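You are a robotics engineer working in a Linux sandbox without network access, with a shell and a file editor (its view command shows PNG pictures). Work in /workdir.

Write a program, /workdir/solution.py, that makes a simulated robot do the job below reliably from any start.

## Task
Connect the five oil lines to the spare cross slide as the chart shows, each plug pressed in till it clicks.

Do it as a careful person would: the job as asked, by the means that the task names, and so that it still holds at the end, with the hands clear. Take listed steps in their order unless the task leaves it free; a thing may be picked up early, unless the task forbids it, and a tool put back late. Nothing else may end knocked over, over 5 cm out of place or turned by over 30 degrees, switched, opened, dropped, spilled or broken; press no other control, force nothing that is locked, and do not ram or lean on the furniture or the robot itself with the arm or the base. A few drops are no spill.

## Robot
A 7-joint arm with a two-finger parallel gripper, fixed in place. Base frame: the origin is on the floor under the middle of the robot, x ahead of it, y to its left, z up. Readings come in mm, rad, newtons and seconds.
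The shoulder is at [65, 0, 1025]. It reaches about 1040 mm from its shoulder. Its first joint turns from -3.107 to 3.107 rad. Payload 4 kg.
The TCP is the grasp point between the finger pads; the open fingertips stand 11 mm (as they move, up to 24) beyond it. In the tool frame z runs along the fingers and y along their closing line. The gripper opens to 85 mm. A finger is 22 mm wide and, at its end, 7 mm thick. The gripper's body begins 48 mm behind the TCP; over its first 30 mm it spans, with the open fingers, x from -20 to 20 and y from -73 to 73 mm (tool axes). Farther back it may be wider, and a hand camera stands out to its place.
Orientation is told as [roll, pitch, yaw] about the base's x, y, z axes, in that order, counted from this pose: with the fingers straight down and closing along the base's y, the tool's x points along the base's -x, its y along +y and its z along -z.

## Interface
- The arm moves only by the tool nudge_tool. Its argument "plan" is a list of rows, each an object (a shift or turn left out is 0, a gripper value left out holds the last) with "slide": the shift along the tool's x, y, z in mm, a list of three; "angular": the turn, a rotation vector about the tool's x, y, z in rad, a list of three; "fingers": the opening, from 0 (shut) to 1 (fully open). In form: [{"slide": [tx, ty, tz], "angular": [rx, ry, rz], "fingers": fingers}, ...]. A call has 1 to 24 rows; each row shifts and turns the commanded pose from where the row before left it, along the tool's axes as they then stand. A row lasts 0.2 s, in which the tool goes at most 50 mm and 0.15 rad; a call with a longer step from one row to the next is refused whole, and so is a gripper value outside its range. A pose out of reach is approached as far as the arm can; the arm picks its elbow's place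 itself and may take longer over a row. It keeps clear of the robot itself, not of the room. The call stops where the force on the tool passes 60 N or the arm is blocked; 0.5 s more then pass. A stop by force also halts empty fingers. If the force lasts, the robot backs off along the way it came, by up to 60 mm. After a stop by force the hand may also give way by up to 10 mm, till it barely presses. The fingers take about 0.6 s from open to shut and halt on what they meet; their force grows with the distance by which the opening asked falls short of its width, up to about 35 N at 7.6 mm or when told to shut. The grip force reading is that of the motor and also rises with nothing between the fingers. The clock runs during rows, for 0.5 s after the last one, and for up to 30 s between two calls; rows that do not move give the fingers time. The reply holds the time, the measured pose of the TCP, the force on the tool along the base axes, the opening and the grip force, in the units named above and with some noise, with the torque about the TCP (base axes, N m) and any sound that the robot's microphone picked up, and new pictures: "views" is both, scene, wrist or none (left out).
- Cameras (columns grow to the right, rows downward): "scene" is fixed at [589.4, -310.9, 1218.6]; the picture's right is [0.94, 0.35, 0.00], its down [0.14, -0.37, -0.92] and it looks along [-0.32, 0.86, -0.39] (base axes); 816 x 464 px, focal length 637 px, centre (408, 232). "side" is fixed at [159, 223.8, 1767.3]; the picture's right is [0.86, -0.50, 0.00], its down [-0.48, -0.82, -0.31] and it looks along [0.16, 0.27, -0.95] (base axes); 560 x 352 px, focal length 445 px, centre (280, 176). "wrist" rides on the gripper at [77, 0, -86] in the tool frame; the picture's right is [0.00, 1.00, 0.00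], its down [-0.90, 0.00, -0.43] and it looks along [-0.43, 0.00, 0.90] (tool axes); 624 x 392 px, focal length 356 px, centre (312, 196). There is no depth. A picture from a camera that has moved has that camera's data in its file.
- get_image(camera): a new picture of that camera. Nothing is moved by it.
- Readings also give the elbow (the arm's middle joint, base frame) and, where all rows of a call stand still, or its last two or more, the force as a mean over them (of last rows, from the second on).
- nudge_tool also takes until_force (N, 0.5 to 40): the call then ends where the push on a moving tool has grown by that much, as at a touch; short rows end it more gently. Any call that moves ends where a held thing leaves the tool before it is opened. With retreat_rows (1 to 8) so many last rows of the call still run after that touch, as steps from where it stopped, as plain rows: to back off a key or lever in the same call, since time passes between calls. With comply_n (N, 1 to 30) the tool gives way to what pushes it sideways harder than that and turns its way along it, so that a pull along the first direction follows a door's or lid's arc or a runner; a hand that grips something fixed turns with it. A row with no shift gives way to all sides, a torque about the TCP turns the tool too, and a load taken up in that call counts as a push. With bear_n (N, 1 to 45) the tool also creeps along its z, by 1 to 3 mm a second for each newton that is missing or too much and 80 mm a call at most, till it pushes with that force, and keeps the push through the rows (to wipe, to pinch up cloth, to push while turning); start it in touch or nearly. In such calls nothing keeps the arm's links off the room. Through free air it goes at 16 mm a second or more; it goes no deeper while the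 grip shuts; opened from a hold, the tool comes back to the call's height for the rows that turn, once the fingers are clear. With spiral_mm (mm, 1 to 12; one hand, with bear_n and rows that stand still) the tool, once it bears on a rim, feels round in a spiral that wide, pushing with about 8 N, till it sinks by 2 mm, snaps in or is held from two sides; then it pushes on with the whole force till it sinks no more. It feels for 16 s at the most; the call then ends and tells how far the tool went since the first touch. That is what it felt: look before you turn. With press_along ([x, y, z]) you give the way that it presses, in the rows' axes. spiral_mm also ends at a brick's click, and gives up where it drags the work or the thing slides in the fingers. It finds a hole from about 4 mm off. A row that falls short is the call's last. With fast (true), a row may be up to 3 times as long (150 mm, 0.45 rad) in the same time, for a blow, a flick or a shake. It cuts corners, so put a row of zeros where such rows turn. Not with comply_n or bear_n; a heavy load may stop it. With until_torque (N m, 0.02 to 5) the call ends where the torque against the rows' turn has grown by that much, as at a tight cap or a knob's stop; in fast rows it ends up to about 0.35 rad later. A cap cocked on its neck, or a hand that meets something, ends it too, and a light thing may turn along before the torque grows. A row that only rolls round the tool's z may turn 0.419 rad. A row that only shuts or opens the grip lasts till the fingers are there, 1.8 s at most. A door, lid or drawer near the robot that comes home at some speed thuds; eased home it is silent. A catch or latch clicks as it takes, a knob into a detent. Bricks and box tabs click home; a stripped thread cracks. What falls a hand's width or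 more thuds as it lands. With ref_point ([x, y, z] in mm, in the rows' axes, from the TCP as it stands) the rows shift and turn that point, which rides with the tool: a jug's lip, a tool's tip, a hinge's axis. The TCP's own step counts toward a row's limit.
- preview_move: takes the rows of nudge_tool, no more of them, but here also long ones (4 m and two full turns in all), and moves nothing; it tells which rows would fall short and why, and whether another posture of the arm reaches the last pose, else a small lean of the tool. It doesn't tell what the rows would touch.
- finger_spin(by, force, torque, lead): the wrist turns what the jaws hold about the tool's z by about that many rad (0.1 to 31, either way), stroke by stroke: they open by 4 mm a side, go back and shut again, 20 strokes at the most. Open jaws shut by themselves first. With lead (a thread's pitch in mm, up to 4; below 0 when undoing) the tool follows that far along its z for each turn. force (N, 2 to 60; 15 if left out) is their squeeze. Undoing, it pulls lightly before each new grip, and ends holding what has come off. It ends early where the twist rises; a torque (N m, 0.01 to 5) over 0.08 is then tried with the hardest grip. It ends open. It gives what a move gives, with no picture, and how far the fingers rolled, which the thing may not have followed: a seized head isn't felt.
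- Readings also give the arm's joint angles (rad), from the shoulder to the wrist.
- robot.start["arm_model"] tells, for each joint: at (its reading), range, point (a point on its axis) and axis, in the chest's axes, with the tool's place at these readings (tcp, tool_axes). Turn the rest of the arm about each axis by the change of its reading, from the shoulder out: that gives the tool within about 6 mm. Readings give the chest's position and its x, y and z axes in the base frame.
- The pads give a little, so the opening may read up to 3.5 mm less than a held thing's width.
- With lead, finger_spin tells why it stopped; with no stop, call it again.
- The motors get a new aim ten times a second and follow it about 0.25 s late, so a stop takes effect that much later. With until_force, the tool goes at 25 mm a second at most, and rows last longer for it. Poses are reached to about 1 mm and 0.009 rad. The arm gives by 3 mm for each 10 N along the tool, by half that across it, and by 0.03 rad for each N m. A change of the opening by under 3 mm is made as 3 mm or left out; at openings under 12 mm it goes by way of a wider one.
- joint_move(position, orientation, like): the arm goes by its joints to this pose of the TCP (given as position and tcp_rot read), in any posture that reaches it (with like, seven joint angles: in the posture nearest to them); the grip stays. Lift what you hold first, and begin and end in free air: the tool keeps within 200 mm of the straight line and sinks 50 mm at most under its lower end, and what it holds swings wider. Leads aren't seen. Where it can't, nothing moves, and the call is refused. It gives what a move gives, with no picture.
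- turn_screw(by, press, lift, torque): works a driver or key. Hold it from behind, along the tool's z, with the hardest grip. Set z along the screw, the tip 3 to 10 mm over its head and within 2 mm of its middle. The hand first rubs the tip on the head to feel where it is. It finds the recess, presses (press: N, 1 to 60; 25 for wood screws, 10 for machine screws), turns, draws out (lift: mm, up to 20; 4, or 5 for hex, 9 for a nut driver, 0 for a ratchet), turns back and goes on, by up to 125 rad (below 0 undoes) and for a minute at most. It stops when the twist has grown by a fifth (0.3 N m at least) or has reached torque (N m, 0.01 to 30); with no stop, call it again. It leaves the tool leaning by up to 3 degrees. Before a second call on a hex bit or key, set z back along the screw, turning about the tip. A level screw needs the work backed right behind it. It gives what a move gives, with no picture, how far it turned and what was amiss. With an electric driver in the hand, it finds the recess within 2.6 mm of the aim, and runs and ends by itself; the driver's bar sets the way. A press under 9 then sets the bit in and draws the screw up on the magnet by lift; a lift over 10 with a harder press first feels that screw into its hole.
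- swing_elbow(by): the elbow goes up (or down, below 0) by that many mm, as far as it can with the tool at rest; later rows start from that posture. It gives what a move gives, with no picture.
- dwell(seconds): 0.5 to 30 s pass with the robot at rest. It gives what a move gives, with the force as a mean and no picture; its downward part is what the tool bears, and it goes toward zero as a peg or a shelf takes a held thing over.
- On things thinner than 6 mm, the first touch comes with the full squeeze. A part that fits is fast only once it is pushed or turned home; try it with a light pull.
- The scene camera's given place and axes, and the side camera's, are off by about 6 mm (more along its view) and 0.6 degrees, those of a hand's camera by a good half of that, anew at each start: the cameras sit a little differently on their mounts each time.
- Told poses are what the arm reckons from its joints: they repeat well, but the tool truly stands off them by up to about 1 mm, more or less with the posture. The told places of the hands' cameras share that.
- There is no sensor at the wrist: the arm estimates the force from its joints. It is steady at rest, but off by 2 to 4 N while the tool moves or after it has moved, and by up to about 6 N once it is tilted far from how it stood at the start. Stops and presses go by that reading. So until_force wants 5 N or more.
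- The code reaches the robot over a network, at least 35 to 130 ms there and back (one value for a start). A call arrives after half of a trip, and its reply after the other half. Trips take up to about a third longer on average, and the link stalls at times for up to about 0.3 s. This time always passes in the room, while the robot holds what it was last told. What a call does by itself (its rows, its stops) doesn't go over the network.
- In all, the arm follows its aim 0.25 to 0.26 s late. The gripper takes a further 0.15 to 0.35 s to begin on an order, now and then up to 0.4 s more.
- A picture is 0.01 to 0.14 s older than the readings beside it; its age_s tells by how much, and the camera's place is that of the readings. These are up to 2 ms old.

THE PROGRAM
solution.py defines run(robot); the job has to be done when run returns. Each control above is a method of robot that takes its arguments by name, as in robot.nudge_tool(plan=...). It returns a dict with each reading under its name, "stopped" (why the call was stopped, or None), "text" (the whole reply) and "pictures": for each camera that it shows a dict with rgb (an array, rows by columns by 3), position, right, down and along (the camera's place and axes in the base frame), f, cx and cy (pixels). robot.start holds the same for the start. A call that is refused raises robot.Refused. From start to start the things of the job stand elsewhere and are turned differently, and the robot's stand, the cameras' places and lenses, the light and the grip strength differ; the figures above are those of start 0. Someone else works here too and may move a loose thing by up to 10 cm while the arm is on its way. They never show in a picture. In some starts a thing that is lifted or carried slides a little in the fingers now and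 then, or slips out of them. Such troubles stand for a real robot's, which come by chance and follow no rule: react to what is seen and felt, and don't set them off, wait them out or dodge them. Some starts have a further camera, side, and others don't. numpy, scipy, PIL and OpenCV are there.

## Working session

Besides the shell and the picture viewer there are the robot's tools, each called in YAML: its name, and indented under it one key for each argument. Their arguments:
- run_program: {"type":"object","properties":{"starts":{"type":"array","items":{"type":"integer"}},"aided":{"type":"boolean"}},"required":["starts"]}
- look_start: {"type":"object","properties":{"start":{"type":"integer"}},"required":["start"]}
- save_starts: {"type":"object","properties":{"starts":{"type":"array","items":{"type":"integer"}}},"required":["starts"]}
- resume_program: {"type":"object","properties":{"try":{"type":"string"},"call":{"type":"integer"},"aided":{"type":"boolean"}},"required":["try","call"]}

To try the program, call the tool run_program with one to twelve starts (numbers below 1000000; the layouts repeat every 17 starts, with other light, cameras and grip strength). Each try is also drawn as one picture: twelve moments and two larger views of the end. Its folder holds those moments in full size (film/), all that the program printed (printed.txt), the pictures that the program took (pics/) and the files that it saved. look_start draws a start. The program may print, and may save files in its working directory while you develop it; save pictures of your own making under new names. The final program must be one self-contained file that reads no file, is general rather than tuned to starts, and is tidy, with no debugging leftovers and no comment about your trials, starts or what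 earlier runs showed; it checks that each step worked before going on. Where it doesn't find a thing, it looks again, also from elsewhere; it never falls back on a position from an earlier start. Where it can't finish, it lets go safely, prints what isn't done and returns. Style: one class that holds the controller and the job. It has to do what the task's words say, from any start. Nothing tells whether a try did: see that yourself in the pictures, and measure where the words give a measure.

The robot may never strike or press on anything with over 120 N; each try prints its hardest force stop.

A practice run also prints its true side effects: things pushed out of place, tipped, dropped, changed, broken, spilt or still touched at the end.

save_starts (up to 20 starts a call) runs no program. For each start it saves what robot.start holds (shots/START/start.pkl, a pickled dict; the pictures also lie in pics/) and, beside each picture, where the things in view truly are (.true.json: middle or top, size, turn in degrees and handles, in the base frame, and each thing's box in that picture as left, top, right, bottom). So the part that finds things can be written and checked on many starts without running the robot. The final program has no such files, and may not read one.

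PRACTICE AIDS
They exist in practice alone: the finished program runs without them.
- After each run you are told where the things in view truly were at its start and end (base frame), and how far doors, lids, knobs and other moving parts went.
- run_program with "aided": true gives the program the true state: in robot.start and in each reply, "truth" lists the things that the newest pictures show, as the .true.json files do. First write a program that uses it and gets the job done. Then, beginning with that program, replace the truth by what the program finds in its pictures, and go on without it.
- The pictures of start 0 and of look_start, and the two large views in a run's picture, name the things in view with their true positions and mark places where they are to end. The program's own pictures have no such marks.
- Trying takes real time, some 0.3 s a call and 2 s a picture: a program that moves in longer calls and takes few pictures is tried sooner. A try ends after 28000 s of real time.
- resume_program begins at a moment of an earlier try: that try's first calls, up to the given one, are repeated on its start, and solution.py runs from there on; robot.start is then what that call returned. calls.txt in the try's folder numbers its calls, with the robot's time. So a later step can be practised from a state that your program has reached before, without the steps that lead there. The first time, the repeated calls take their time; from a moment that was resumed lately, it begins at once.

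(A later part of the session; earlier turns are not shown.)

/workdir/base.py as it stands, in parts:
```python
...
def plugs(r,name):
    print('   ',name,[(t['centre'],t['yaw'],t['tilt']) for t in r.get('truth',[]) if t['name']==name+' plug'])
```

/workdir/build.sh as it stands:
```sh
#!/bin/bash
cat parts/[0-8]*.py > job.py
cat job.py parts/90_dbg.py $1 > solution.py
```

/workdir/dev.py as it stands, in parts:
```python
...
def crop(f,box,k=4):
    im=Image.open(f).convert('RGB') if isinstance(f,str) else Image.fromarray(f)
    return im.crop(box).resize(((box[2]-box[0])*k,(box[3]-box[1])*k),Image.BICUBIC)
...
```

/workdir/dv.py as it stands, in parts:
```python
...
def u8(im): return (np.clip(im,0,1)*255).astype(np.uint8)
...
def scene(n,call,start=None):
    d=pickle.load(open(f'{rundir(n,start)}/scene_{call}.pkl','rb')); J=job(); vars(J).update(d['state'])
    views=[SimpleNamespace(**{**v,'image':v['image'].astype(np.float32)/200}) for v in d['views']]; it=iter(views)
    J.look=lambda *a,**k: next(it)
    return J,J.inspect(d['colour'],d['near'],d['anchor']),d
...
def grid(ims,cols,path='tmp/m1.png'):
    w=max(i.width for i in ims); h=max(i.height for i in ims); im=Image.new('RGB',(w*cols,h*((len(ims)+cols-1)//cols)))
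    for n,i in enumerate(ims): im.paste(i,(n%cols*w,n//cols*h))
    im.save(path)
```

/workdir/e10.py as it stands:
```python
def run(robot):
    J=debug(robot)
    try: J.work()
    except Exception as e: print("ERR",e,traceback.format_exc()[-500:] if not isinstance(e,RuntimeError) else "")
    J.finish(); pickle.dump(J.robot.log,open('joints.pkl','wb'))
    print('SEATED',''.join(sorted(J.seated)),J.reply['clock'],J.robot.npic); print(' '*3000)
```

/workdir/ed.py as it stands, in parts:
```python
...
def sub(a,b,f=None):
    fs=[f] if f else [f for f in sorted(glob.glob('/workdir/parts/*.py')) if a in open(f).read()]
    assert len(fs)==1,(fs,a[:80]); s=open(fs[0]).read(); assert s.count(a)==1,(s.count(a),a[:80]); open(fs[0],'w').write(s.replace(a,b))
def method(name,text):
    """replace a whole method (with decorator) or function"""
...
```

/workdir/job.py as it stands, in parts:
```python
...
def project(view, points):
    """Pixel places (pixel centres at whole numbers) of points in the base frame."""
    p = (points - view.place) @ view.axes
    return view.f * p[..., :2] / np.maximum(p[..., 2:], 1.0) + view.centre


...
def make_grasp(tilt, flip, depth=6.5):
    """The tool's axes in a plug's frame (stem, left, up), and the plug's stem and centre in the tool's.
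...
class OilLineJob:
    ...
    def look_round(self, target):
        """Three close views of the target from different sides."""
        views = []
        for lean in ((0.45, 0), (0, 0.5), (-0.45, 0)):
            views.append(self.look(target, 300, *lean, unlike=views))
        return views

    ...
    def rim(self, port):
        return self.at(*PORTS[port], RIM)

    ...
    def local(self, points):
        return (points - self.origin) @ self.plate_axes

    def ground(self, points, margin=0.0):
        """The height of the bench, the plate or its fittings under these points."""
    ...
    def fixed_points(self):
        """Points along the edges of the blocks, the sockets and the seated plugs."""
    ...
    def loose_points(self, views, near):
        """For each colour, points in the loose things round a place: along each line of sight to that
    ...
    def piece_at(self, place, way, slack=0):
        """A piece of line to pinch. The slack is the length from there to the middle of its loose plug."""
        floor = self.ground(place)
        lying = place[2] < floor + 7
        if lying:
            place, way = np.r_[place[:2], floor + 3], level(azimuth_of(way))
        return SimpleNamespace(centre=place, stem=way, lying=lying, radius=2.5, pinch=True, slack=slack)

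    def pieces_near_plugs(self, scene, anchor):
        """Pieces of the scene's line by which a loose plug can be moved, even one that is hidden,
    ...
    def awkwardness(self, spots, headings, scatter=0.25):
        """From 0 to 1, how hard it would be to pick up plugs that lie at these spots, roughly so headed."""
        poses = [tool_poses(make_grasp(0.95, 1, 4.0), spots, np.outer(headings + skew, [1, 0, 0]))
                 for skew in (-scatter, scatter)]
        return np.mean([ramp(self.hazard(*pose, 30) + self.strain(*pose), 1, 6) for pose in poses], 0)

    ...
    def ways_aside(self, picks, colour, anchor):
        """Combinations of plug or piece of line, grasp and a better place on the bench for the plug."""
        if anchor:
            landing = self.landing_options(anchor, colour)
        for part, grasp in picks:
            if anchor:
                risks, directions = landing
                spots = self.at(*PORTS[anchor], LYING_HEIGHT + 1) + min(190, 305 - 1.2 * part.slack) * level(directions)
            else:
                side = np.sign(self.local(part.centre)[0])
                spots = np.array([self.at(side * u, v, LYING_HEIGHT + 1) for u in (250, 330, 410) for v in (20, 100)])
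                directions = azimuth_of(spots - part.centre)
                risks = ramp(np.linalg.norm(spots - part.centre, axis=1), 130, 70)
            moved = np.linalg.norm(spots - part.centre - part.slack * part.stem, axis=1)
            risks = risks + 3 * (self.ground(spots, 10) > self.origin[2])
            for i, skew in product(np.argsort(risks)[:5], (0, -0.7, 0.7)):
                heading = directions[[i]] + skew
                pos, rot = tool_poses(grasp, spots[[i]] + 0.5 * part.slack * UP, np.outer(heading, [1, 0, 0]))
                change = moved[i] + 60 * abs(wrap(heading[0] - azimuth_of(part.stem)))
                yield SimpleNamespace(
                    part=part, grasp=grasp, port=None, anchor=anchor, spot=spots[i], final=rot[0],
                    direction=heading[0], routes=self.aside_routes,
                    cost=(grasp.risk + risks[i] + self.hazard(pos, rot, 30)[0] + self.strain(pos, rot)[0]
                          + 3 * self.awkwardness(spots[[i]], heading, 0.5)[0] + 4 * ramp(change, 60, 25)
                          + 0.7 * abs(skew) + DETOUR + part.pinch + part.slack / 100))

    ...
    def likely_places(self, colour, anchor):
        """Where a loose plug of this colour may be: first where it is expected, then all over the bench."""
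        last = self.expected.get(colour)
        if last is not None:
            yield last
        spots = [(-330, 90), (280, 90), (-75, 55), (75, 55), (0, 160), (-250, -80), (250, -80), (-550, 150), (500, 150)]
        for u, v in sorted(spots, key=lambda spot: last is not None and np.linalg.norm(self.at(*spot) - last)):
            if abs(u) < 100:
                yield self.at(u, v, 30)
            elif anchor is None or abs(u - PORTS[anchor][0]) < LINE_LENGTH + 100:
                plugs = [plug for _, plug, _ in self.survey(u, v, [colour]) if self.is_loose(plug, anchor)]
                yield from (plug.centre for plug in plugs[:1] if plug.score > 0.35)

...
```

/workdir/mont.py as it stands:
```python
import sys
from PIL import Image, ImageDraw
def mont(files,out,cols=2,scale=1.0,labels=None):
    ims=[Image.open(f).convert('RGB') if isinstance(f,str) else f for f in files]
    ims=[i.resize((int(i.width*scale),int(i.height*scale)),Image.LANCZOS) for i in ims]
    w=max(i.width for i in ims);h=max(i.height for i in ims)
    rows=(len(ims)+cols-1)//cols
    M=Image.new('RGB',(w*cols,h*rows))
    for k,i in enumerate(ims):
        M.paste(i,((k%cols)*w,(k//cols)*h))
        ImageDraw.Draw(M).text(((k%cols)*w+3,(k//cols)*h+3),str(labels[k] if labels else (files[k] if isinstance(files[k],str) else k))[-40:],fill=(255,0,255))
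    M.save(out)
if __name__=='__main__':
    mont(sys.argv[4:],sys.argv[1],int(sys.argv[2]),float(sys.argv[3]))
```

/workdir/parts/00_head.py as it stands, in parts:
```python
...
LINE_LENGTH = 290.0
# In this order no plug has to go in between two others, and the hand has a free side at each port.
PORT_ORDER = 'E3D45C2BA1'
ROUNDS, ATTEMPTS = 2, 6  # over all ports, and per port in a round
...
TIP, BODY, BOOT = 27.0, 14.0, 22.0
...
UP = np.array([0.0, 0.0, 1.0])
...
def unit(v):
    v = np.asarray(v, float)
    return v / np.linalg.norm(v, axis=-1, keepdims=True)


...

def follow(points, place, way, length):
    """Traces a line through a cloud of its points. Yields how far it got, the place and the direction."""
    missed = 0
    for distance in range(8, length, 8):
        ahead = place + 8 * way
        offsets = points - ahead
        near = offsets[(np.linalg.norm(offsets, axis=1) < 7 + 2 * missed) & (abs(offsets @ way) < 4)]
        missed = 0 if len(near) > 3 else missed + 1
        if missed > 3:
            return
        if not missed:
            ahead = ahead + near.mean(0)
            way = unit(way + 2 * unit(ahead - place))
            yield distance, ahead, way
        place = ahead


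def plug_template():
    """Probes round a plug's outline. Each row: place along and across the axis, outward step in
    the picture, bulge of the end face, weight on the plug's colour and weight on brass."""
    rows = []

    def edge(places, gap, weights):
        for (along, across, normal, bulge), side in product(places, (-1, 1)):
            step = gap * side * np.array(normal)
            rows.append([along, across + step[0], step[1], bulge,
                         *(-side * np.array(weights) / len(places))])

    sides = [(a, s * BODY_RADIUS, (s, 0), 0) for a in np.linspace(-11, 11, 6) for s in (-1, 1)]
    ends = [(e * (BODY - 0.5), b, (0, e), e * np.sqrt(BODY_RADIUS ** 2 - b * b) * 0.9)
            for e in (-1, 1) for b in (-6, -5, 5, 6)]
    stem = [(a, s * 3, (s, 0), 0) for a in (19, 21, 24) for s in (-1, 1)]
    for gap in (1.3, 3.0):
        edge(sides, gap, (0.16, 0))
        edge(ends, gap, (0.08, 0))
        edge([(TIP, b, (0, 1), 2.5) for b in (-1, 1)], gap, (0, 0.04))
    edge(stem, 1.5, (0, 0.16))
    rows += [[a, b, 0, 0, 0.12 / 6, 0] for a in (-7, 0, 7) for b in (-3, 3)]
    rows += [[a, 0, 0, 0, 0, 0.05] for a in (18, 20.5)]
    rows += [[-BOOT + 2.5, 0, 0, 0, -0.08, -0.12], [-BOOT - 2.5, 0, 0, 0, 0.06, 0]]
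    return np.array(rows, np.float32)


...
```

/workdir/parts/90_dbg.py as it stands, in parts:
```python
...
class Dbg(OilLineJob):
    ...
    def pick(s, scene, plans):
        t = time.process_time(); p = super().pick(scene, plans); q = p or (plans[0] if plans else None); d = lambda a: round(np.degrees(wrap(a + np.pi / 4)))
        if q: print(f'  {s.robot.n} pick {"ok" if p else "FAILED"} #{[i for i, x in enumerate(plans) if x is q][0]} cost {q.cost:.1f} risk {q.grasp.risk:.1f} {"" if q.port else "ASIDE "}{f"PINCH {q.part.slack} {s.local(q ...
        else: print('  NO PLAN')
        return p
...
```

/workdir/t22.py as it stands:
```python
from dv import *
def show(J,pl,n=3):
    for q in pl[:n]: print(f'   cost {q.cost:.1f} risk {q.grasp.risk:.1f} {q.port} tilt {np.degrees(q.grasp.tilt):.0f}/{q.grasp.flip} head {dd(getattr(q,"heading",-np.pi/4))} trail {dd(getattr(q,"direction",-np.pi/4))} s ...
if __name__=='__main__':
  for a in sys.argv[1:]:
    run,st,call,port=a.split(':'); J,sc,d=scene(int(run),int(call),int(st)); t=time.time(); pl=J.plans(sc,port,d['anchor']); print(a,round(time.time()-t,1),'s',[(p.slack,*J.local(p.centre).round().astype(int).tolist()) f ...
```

View /workdir/tmp/m1.png

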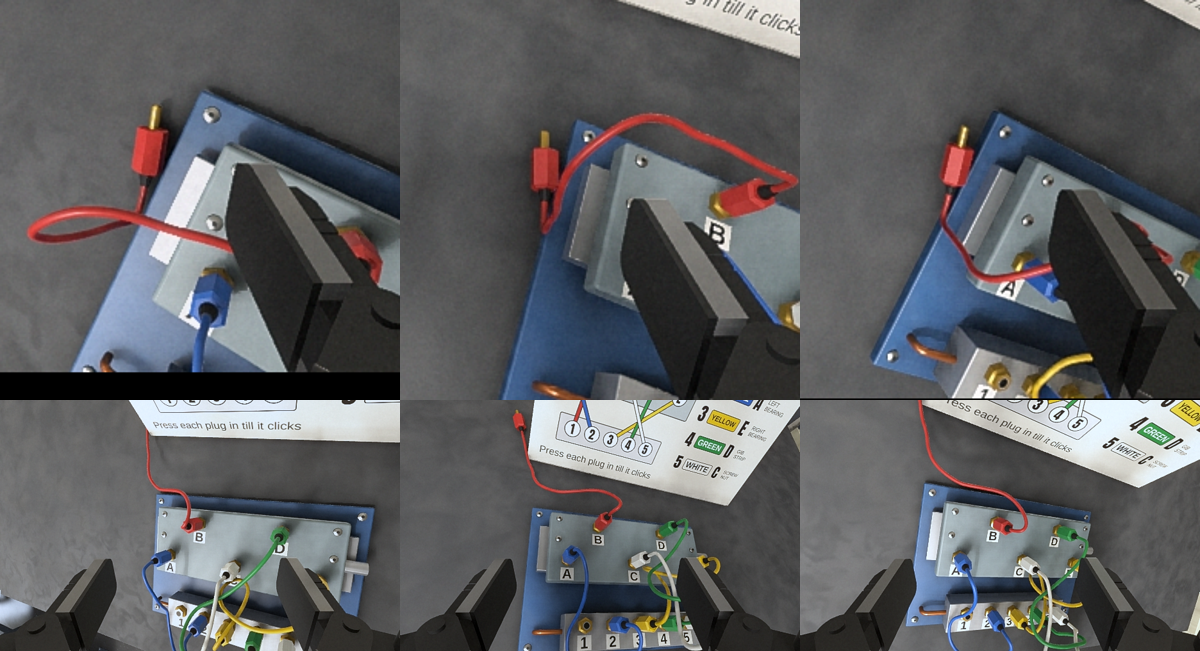

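```bash
cd /workdir && cat > t49.py <<'E'
from dv import *
def plot(J,P,tr,size=330):
    out=[]
    for ax in ((0,1),(0,2)):
        im=np.zeros((size,size+70,3),np.uint8); L=J.local(P)
        f=lambda X:(int((X[ax[0]]+290)*1.1),int(size-(X[ax[1]]+(-10 if ax[1]==1 else 20))*1.1))
        for X in J.local(J.fixed_points()): cv2.circle(im,f(X),0,(90,90,90),-1)
        for X in L: cv2.circle(im,f(X),0,(255,80,80),-1)
        for X in tr: cv2.circle(im,f(J.local(X)),2,(0,255,0),1)
        out.append(Image.fromarray(im))
    return out
if __name__=='__main__':
  ims=[]
  for a in sys.argv[1:]:
    run,st,call=map(int,a.split(':')); J,sc,d=scene(run,call,st); P=sc.loose[sc.colour]
    ims+=plot(J,P,[p.centre for p in J.pieces_near_plugs(sc,d['anchor'])])
  grid(ims,4 if len(ims)>2 else 2)
E
python t49.py 31:94:818 31:100:976
```

```text
(no output)
```

View /workdir/tmp/m1.png

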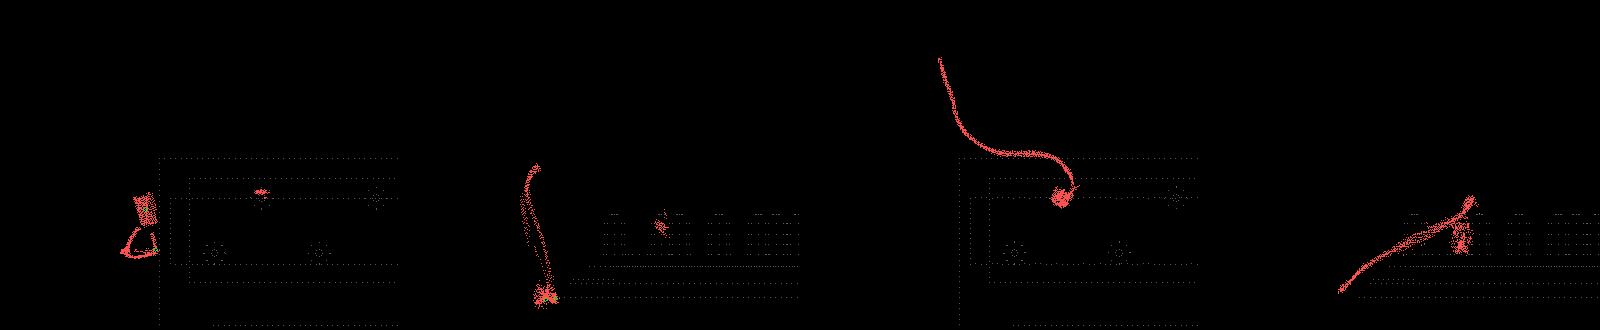

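```bash
cd /workdir && cp -r parts parts_031 && cat ed.py && python - <<'E'
from ed import *
import re
h=open('parts/00_head.py').read()
a=h.index('def follow('); b=h.index('def plug_template')
h=h[:a]+'''def follow(points, place, way, length):
    """Traces a line through a cloud of its points. Yields how far it got, the place and the direction."""
    distance = 0
    while distance < length:
        offsets = points - place
        gaps = np.linalg.norm(offsets, axis=1)
        for step, cone in ((8, 0.8), (9, 0.3), (16, 0.7), (24, 0.8), (32, 0.85)):
            near = offsets[(abs(gaps - step) < 3) & (offsets @ way > cone * gaps)]
            if len(near) > 5:
                break
        else:
            return
        crowd = cKDTree(near).query_ball_point(near, 5)
        move = near[max(crowd, key=len)].mean(0)
        distance, place, way = distance + np.linalg.norm(move), place + move, unit(0.4 * way + unit(move))
        yield distance, place, way


'''+h[b:]
h=h.replace("PORT_ORDER = 'E3D45C2BA1'","PORT_ORDER = 'E3D45CA21B'")
open('parts/00_head.py','w').write(h)
method('pieces_near_plugs','''    def line_from(self, anchor, points):
        """The trace of a line from its seated plug on."""
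        return list(follow(points, self.rim(anchor) + (BODY + BOOT) * UP, UP, LINE_LENGTH - 20))

    def pieces_near_plugs(self, scene, anchor):
        """Pieces of the scene's line by which a loose plug can be moved, even one that is hidden,
        and the plugs themselves as things that may be pinched askew."""
        points = scene.loose[scene.colour]
        pieces = [self.piece_at(place, -way, BOOT + distance) for plug in scene.plugs
                  for distance, place, way in follow(points, plug.centre - BOOT * plug.stem, -plug.stem, 125)]
        if anchor and len(pieces) < 6:
            pieces += [self.piece_at(place, way, LINE_LENGTH + BOOT - distance)
                       for distance, place, way in self.line_from(anchor, points) if distance > 130]
        return pieces[1::2] + [SimpleNamespace(**{**vars(plug), 'pinch': True}) for plug in scene.plugs]
''')
E
./build.sh e10.py; python t49.py 31:94:818 31:100:976; python t22.py 31:94:818:1 31:100:976:1 | cut -c1-250
```

```text
import glob
def sub(a,b,f=None):
    fs=[f] if f else [f for f in sorted(glob.glob('/workdir/parts/*.py')) if a in open(f).read()]
    assert len(fs)==1,(fs,a[:80]); s=open(fs[0]).read(); assert s.count(a)==1,(s.count(a),a[:80]); open(fs[0],'w').write(s.replace(a,b))
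def method(name,text):
    """replace a whole method (with decorator) or function"""
    import re
    for f in sorted(glob.glob('/workdir/parts/[0-8]*.py')):
        s=open(f).read(); m=re.search(r'^(    @staticmethod\n)?( *)def '+name+r'\(.*\n(?:(?:\2 +.*)?\n)*',s,re.M)
        if m:
            old=m.group(0); tail=old[len(old.rstrip('\n')):]
            open(f,'w').write(s.replace(old,text.strip('\n')+tail if text.strip() else '')); return
    raise KeyError(name)
31:94:818:1 22.8 s [(np.float64(37.61074425814425), -149, 84, 8), (np.float64(55.43881693224178), -153, 80, 24), (np.float64(71.91159784924838), -155, 78, 40), (np.float64(87.8670626219312), -159, 77, 56), (np.float64(104.47095115930881), -164, 76, 7
   cost 9.7 risk 1.5 None tilt 45/1 head 0 trail 165 spin -91 top 127 55.43881693224178 False [-153.   80.   24.] [-236.  179.    9.]
   cost 10.2 risk 1.3 None tilt 45/1 head 0 trail 180 spin -72 top 133 71.91159784924838 False [-155.   78.   40.] [-242.  130.    9.]
   cost 10.2 risk 1.2 None tilt 85/1 head 0 trail 165 spin -95 top 210 136.3932782962205 False [-175.   79.  101.] [-189.  167.    9.]
31:100:976:1 10.9 s [(np.float64(170.06924436001898), -128, 179, 45), (np.float64(154.28845154388605), -139, 188, 38), (np.float64(139.1260507573422), -146, 200, 32), (np.float64(123.21758702842007), -150, 215, 28), (np.float64(107.4996133915329), -1
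   cost 10.7 risk 0.2 None tilt 45/1 head 0 trail 165 spin 57 top 282 107.4996133915329 False [-155.  229.   23.] [-222.  176.    9.]
   cost 10.8 risk 0.9 None tilt 85/1 head 0 trail 165 spin 22 top 276 107.4996133915329 False [-155.  229.   23.] [-222.  176.    9.]
   cost 11.0 risk 1.0 None tilt 65/1 head 0 trail 165 spin 57 top 280 107.4996133915329 False [-155.  229.   23.] [-222.  176.    9.]
```

View /workdir/tmp/m1.png

```text
The path /workdir/tmp/m1.png does not exist. Please provide a valid path.
```

```bash
cd /workdir && python - <<'E'
from ed import *
sub('''        spots = [(-330, 90), (280, 90), (-75, 55)''','''        if anchor:
            points = self.loose_points(self.look_round(self.rim(anchor)), self.rim(anchor))[colour]
            for distance, place, way in self.line_from(anchor, points)[-1:]:
                end = place + min(LINE_LENGTH - distance, 60) * way
                yield np.r_[end[:2], self.ground(end) + 15]
        spots = [(-330, 90), (280, 90), (-75, 55)''')
sub('''"""Where a loose plug of this colour may be: first where it is expected, then all over the bench."""''','''"""Where a loose plug may be: where it is expected, where its line leads, then all over the bench."""''')
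E
./build.sh e10.py; cat > t50.py <<'E'
from dv import *
import random
random.seed(int(sys.argv[1])); fs=sorted(glob.glob('runs/03[01]_*/scene_*.pkl')); random.shuffle(fs); ims=[]
for f in fs:
    run,st,call=int(f[5:8]),int(f.split('start')[1].split('/')[0]),int(f.split('_')[-1][:-4])
    if st==100 and call>900: continue
    J,sc,d=scene(run,call,st)
    if not sc.plugs: continue
    P=sc.loose[sc.colour]; v=sc.views[1]; im=u8(v.image).copy()
    for p in sc.plugs:
        for dist,x,w in follow(P,p.centre-BOOT*p.stem,-p.stem,125): cv2.line(im,tuple(project(v,x-3*w).round().astype(int).tolist()),tuple(project(v,x+3*w).round().astype(int).tolist()),(255,0,255),1)
    c=project(v,sc.plugs[0].centre-50*sc.plugs[0].stem).round().astype(int); ims.append(Image.fromarray(im).crop((c[0]-115,c[1]-115,c[0]+115,c[1]+115)))
    if len(ims)==12: break
grid(ims,6)
E
python t50.py 1
```

```text
(no output)
```

View /workdir/tmp/m1.png

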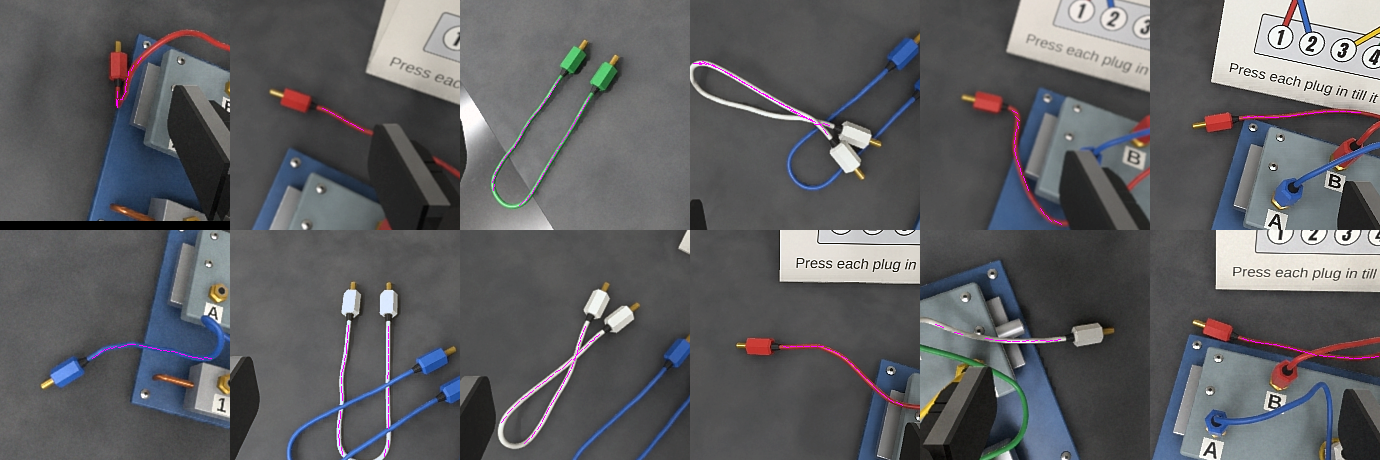

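```bash
cd /workdir && python - <<'E'
from ed import *
sub("make_grasp(0.95, 1, 4.0)","make_grasp(0.8, 1, 4.0)")
sub("PINCH {q.part.slack} ","PINCH {q.part.slack:.0f} ")
E
./build.sh e10.py
```

```text
(no output)
```

run_program:
  starts: [102,104,108,111,117,112,105,106]
  aided: true

```text
start 102: the program ran to its end; ended at 3259 s after 1762 calls; force stops 0; side effects: none; picture: runs/032_start102/film.png
truly, at the start (base frame, mm): red oil line middle [562.0, 384.0, 743.0]; red plug middle [600.0, 473.0, 748.0], turned -35.0 degrees; red plug middle [633.0, 450.0, 748.0], turned -35.0 degrees; blue oil line middle [251.0, 707.0, 743.0]; blue plug middle [326.0, 769.0, 748.0], turned -62.0 degrees; blue plug middle [345.0, 734.0, 748.0], turned -62.0 degrees; yellow oil line middle [421.0, 263.0, 743.0]; yellow plug middle [495.0, 325.0, 748.0], turned -62.0 degrees; yellow plug middle [513.0, 290.0, 748.0], turned -62.0 degrees; green oil line middle [44.0, 646.0, 743.0]; green plug middle [61.0, 742.0, 748.0], turned -22.0 degrees; green plug middle [98.0, 727.0, 748.0], turned -22.0 degrees; white oil line middle [149.0, 749.0, 743.0]; white plug middle [204.0, 832.0, 748.0], turned -57.0 degrees; white plug middle [226.0, 798.0, 748.0], turned -57.0 degrees
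truly, at the end (base frame, mm): red oil line middle [381.0, 532.0, 823.0]; red plug middle [313.0, 513.0, 801.0], turned 84.0 degrees; red plug middle [419.0, 591.0, 801.0], turned -104.0 degrees; blue oil line middle [336.0, 566.0, 826.0]; blue plug middle [338.0, 488.0, 801.0], turned -165.0 degrees; blue plug middle [353.0, 586.0, 801.0], turned -163.0 degrees; yellow oil line middle [545.0, 401.0, 772.0]; yellow plug middle [487.0, 452.0, 801.0], turned -151.0 degrees; yellow plug middle [586.0, 309.0, 748.0], turned -48.0 degrees; green oil line middle [430.0, 468.0, 808.0]; green plug middle [492.0, 518.0, 801.0], turned 88.0 degrees; green plug middle [389.0, 437.0, 801.0], turned 149.0 degrees; white oil line middle [425.0, 494.0, 817.0]; white plug middle [420.0, 519.0, 801.0], turned -165.0 degrees; white plug middle [414.0, 412.0, 801.0], turned -149.0 degrees

start 104: the program ran to its end; ended at 1480 s after 955 calls; force stops 0; side effects: none; picture: runs/032_start104/film.png
truly, at the start (base frame, mm): red oil line middle [760.0, -10.0, 743.0]; red plug middle [761.0, 86.0, 748.0], turned -13.0 degrees; red plug middle [800.0, 77.0, 748.0], turned -13.0 degrees; blue oil line middle [347.0, 473.0, 743.0]; blue plug middle [423.0, 532.0, 748.0], turned -64.0 degrees; blue plug middle [441.0, 497.0, 748.0], turned -64.0 degrees; yellow oil line middle [575.0, 117.0, 743.0]; yellow plug middle [654.0, 173.0, 748.0], turned -67.0 degrees; yellow plug middle [670.0, 136.0, 748.0], turned -67.0 degrees; green oil line middle [422.0, 589.0, 743.0]; green plug middle [438.0, 678.0, 748.0], turned -9.0 degrees; green plug middle [477.0, 672.0, 748.0], turned -9.0 degrees; white oil line middle [227.0, 539.0, 743.0]; white plug middle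 [305.0, 597.0, 748.0], turned -65.0 degrees; white plug middle [322.0, 561.0, 748.0], turned -65.0 degrees
truly, at the end (base frame, mm): red oil line middle [514.0, 425.0, 823.0]; red plug middle [560.0, 450.0, 801.0], turned -61.0 degrees; red plug middle [454.0, 372.0, 801.0], turned 135.0 degrees; blue oil line middle [530.0, 392.0, 834.0]; blue plug middle [494.0, 445.0, 801.0], turned 141.0 degrees; blue plug middle [479.0, 347.0, 801.0], turned 30.0 degrees; yellow oil line middle [552.0, 322.0, 818.0]; yellow plug middle [505.0, 321.0, 801.0], turned -45.0 degrees; yellow plug middle [628.0, 311.0, 801.0], turned 58.0 degrees; green oil line middle [593.0, 306.0, 826.0]; green plug middle [634.0, 376.0, 801.0], turned 76.0 degrees; green plug middle [530.0, 296.0, 801.0], turned 150.0 degrees; white oil line middle [515.0, 326.0, 859.0]; white plug middle [561.0, 378.0, 801.0], turned 101.0 degrees; white plug middle [556.0, 270.0, 801.0], turned -124.0 degrees

start 108: the program ran to its end; ended at 2843 s after 1715 calls; force stops 0; side effects: none; picture: runs/032_start108/film.png
truly, at the start (base frame, mm): red oil line middle [675.0, 290.0, 743.0]; red plug middle [698.0, 386.0, 748.0], turned -34.0 degrees; red plug middle [732.0, 363.0, 748.0], turned -34.0 degrees; blue oil line middle [304.0, 607.0, 743.0]; blue plug middle [385.0, 665.0, 748.0], turned -77.0 degrees; blue plug middle [394.0, 626.0, 748.0], turned -77.0 degrees; yellow oil line middle [549.0, 227.0, 743.0]; yellow plug middle [608.0, 303.0, 748.0], turned -50.0 degrees; yellow plug middle [633.0, 272.0, 748.0], turned -50.0 degrees; green oil line middle [131.0, 599.0, 743.0]; green plug middle [137.0, 695.0, 748.0], turned -16.0 degrees; green plug middle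 [175.0, 685.0, 748.0], turned -16.0 degrees; white oil line middle [214.0, 598.0, 743.0]; white plug middle [276.0, 672.0, 748.0], turned -52.0 degrees; white plug middle [301.0, 641.0, 748.0], turned -52.0 degrees
truly, at the end (base frame, mm): red oil line middle [473.0, 483.0, 825.0]; red plug middle [383.0, 443.0, 801.0], turned 120.0 degrees; red plug middle [489.0, 521.0, 801.0], turned -166.0 degrees; blue oil line middle [382.0, 460.0, 814.0]; blue plug middle [408.0, 417.0, 801.0], turned 152.0 degrees; blue plug middle [423.0, 515.0, 801.0], turned 169.0 degrees; yellow oil line middle [460.0, 379.0, 824.0]; yellow plug middle [558.0, 381.0, 801.0], turned -2.0 degrees; yellow plug middle [434.0, 392.0, 801.0], turned 3.0 degrees; green oil line middle [514.0, 384.0, 831.0]; green plug middle [563.0, 447.0, 801.0], turned 76.0 degrees; green plug middle [460.0, 366.0, 801.0], turned 150.0 degrees; white oil line middle [493.0, 380.0, 815.0]; white plug middle [485.0, 341.0, 801.0], turned -136.0 degrees; white plug middle [491.0, 448.0, 801.0], turned 165.0 degrees

start 111: the program ran to its end; ended at 2475 s after 1635 calls; force stops 0; side effects: none; picture: runs/032_start111/film.png
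truly, at the start (base frame, mm): red oil line middle [643.0, 164.0, 743.0]; red plug middle [722.0, 220.0, 748.0], turned -67.0 degrees; red plug middle [738.0, 183.0, 748.0], turned -67.0 degrees; blue oil line middle [209.0, 459.0, 745.0]; blue plug middle [277.0, 527.0, 748.0], turned -56.0 degrees; blue plug middle [294.0, 504.0, 748.0], turned -50.0 degrees; yellow oil line middle [557.0, 216.0, 743.0]; yellow plug middle [607.0, 298.0, 748.0], turned -43.0 degrees; yellow plug middle [636.0, 271.0, 748.0], turned -43.0 degrees; green oil line middle [21.0, 537.0, 743.0]; green plug middle [45.0, 631.0, 748.0], turned -27.0 degrees; green plug middle [81.0, 613.0, 748.0], turned -27.0 degrees; white oil line middle [232.0, 525.0, 743.0]; white plug middle [229.0, 622.0, 748.0], turned -13.0 degrees; white plug middle [269.0, 615.0, 748.0], turned -10.0 degrees
truly, at the end (base frame, mm): red oil line middle [387.0, 379.0, 858.0]; red plug middle [418.0, 449.0, 801.0], turned 92.0 degrees; red plug middle [313.0, 372.0, 801.0], turned 124.0 degrees; blue oil line middle [382.0, 378.0, 844.0]; blue plug middle [353.0, 445.0, 801.0], turned 59.0 degrees; blue plug middle [338.0, 347.0, 803.0], turned -43.0 degrees; yellow oil line middle [400.0, 304.0, 855.0]; yellow plug middle [364.0, 321.0, 801.0], turned -25.0 degrees; yellow plug middle [487.0, 310.0, 801.0], turned 43.0 degrees; green oil line middle [454.0, 304.0, 831.0]; green plug middle [492.0, 376.0, 801.0], turned 67.0 degrees; green plug middle [389.0, 295.0, 801.0], turned 171.0 degrees; white oil line middle [383.0, 331.0, 825.0]; white plug middle [420.0, 378.0, 801.0], turned 91.0 degrees; white plug middle [414.0, 270.0, 801.0], turned -143.0 degrees

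start 117: the program ran to its end; ended at 1341 s after 923 calls; force stops 0; side effects: none; picture: runs/032_start117/film.png
truly, at the start (base frame, mm): red oil line middle [629.0, 158.0, 743.0]; red plug middle [714.0, 202.0, 748.0], turned -75.0 degrees; red plug middle [725.0, 163.0, 748.0], turned -75.0 degrees; blue oil line middle [264.0, 557.0, 746.0]; blue plug middle [354.0, 586.0, 748.0], turned -84.0 degrees; blue plug middle [362.0, 551.0, 748.0], turned -84.0 degrees; yellow oil line middle [461.0, 130.0, 743.0]; yellow plug middle [519.0, 207.0, 748.0], turned -48.0 degrees; yellow plug middle [545.0, 177.0, 748.0], turned -48.0 degrees; green oil line middle [169.0, 671.0, 743.0]; green plug middle [213.0, 757.0, 748.0], turned -39.0 degrees; green plug middle [245.0, 732.0, 748.0], turned -39.0 degrees; white oil line middle [281.0, 586.0, 743.0]; white plug middle [302.0, 680.0, 748.0], turned -25.0 degrees; white plug middle [339.0, 664.0, 748.0], turned -24.0 degrees; oil line chart middle [642.0, 523.0, 873.0], turned -49.0 degrees
truly, at the end (base frame, mm): red oil line middle [345.0, 440.0, 822.0]; red plug middle [418.0, 450.0, 801.0], turned -29.0 degrees; red plug middle [313.0, 372.0, 801.0], turned 68.0 degrees; blue oil line middle [315.0, 394.0, 883.0]; blue plug middle [353.0, 445.0, 801.0], turned -75.0 degrees; blue plug middle [338.0, 347.0, 801.0], turned -30.0 degrees; yellow oil line middle [396.0, 325.0, 819.0]; yellow plug middle [363.0, 321.0, 801.0], turned 11.0 degrees; yellow plug middle [487.0, 311.0, 801.0], turned 60.0 degrees; green oil line middle [474.0, 304.0, 845.0]; green plug middle [389.0, 296.0, 801.0], turned -136.0 degrees; green plug middle [492.0, 376.0, 801.0], turned 52.0 degrees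; white oil line middle [421.0, 331.0, 887.0]; white plug middle [414.0, 270.0, 801.0], turned -134.0 degrees; white plug middle [420.0, 378.0, 801.0], turned 169.0 degrees

start 112: the program ran to its end; ended at 1570 s after 1008 calls; force stops 0; side effects: none; picture: runs/032_start112/film.png
truly, at the start (base frame, mm): red oil line middle [711.0, 193.0, 743.0]; red plug middle [793.0, 244.0, 748.0], turned -70.0 degrees; red plug middle [807.0, 207.0, 748.0], turned -70.0 degrees; blue oil line middle [367.0, 516.0, 743.0]; blue plug middle [417.0, 599.0, 748.0], turned -42.0 degrees; blue plug middle [446.0, 572.0, 748.0], turned -42.0 degrees; yellow oil line middle [538.0, 179.0, 743.0]; yellow plug middle [599.0, 254.0, 748.0], turned -51.0 degrees; yellow plug middle [624.0, 223.0, 748.0], turned -51.0 degrees; green oil line middle [186.0, 561.0, 743.0]; green plug middle [180.0, 658.0, 748.0], turned -8.0 degrees; green plug middle [219.0, 653.0, 748.0], turned -8.0 degrees; white oil line middle [270.0, 631.0, 743.0]; white plug middle [351.0, 688.0, 748.0], turned -80.0 degrees; white plug middle [359.0, 649.0, 748.0], turned -79.0 degrees
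truly, at the end (base frame, mm): red oil line middle [464.0, 468.0, 815.0]; red plug middle [419.0, 407.0, 801.0], turned 136.0 degrees; red plug middle [525.0, 485.0, 801.0], turned 30.0 degrees; blue oil line middle [433.0, 469.0, 800.0]; blue plug middle [459.0, 480.0, 801.0], turned 152.0 degrees; blue plug middle [444.0, 382.0, 801.0], turned -165.0 degrees; yellow oil line middle [541.0, 384.0, 873.0]; yellow plug middle [470.0, 356.0, 801.0], turned 120.0 degrees; yellow plug middle [593.0, 346.0, 801.0], turned 74.0 degrees; green oil line middle [552.0, 381.0, 882.0]; green plug middle [495.0, 331.0, 801.0], turned 62.0 degrees; green plug middle [598.0, 412.0, 801.0], turned 74.0 degrees; white oil line middle [545.0, 369.0, 865.0]; white plug middle [526.0, 413.0, 801.0], turned 135.0 degrees; white plug middle [520.0, 306.0, 801.0], turned 180.0 degrees

start 105: the program ran to its end; ended at 2372 s after 1502 calls; force stops 0; side effects: none; picture: runs/032_start105/film.png
truly, at the start (base frame, mm): red oil line middle [633.0, 290.0, 743.0]; red plug middle [674.0, 378.0, 748.0], turned -37.0 degrees; red plug middle [705.0, 354.0, 748.0], turned -37.0 degrees; blue oil line middle [192.0, 485.0, 743.0]; blue plug middle [233.0, 573.0, 748.0], turned -37.0 degrees; blue plug middle [265.0, 549.0, 748.0], turned -37.0 degrees; yellow oil line middle [467.0, 252.0, 743.0]; yellow plug middle [532.0, 324.0, 748.0], turned -56.0 degrees; yellow plug middle [554.0, 291.0, 748.0], turned -56.0 degrees; green oil line middle [199.0, 711.0, 743.0]; green plug middle [228.0, 789.0, 748.0], turned -9.0 degrees; green plug middle [267.0, 782.0, 748.0], turned -9.0 degrees; white oil line middle [126.0, 587.0, 743.0]; white plug middle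 [186.0, 664.0, 748.0], turned -50.0 degrees; white plug middle [211.0, 633.0, 748.0], turned -50.0 degrees; oil line chart middle [559.0, 654.0, 873.0], turned -29.0 degrees
truly, at the end (base frame, mm): red oil line middle [356.0, 472.0, 882.0]; red plug middle [418.0, 521.0, 801.0], turned -89.0 degrees; red plug middle [313.0, 443.0, 801.0], turned 59.0 degrees; blue oil line middle [310.0, 475.0, 841.0]; blue plug middle [353.0, 516.0, 801.0], turned -164.0 degrees; blue plug middle [338.0, 417.0, 801.0], turned 141.0 degrees; yellow oil line middle [409.0, 423.0, 817.0]; yellow plug middle [363.0, 392.0, 801.0], turned -91.0 degrees; yellow plug middle [487.0, 381.0, 801.0], turned -140.0 degrees; green oil line middle [404.0, 422.0, 858.0]; green plug middle [389.0, 366.0, 801.0], turned 45.0 degrees; green plug middle [492.0, 447.0, 801.0], turned 86.0 degrees; white oil line middle [398.0, 406.0, 817.0]; white plug middle [420.0, 448.0, 801.0], turned -17.0 degrees; white plug middle [414.0, 341.0, 801.0], turned -149.0 degrees

start 106: the program ran to its end; ended at 2864 s after 1590 calls; force stops 0; side effects: none; picture: runs/032_start106/film.png
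truly, at the start (base frame, mm): red oil line middle [742.0, 7.0, 743.0]; red plug middle [743.0, 104.0, 748.0], turned -13.0 degrees; red plug middle [782.0, 95.0, 748.0], turned -13.0 degrees; blue oil line middle [276.0, 340.0, 743.0]; blue plug middle [304.0, 433.0, 748.0], turned -28.0 degrees; blue plug middle [339.0, 414.0, 748.0], turned -28.0 degrees; yellow oil line middle [597.0, 118.0, 743.0]; yellow plug middle [655.0, 195.0, 748.0], turned -49.0 degrees; yellow plug middle [682.0, 164.0, 748.0], turned -49.0 degrees; green oil line middle [389.0, 535.0, 743.0]; green plug middle [389.0, 632.0, 748.0], turned -12.0 degrees; green plug middle [428.0, 624.0, 748.0], turned -12.0 degrees; white oil line middle [223.0, 475.0, 743.0]; white plug middle [286.0, 548.0, 748.0], turned -53.0 degrees; white plug middle [310.0, 516.0, 748.0], turned -53.0 degrees
truly, at the end (base frame, mm): red oil line middle [451.0, 374.0, 816.0]; red plug middle [419.0, 337.0, 801.0], turned 72.0 degrees; red plug middle [525.0, 414.0, 801.0], turned -30.0 degrees; blue oil line middle [424.0, 400.0, 815.0]; blue plug middle [459.0, 409.0, 801.0], turned -165.0 degrees; blue plug middle [444.0, 311.0, 801.0], turned 127.0 degrees; yellow oil line middle [520.0, 285.0, 816.0]; yellow plug middle [470.0, 285.0, 801.0], turned -44.0 degrees; yellow plug middle [593.0, 275.0, 801.0], turned 58.0 degrees; green oil line middle [657.0, 303.0, 778.0]; green plug middle [744.0, 302.0, 749.0], turned -11.0 degrees; green plug middle [598.0, 340.0, 801.0], turned 75.0 degrees; white oil line middle [504.0, 290.0, 882.0]; white plug middle [520.0, 235.0, 801.0], turned -172.0 degrees; white plug middle [526.0, 343.0, 801.0], turned -90.0 degrees
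```

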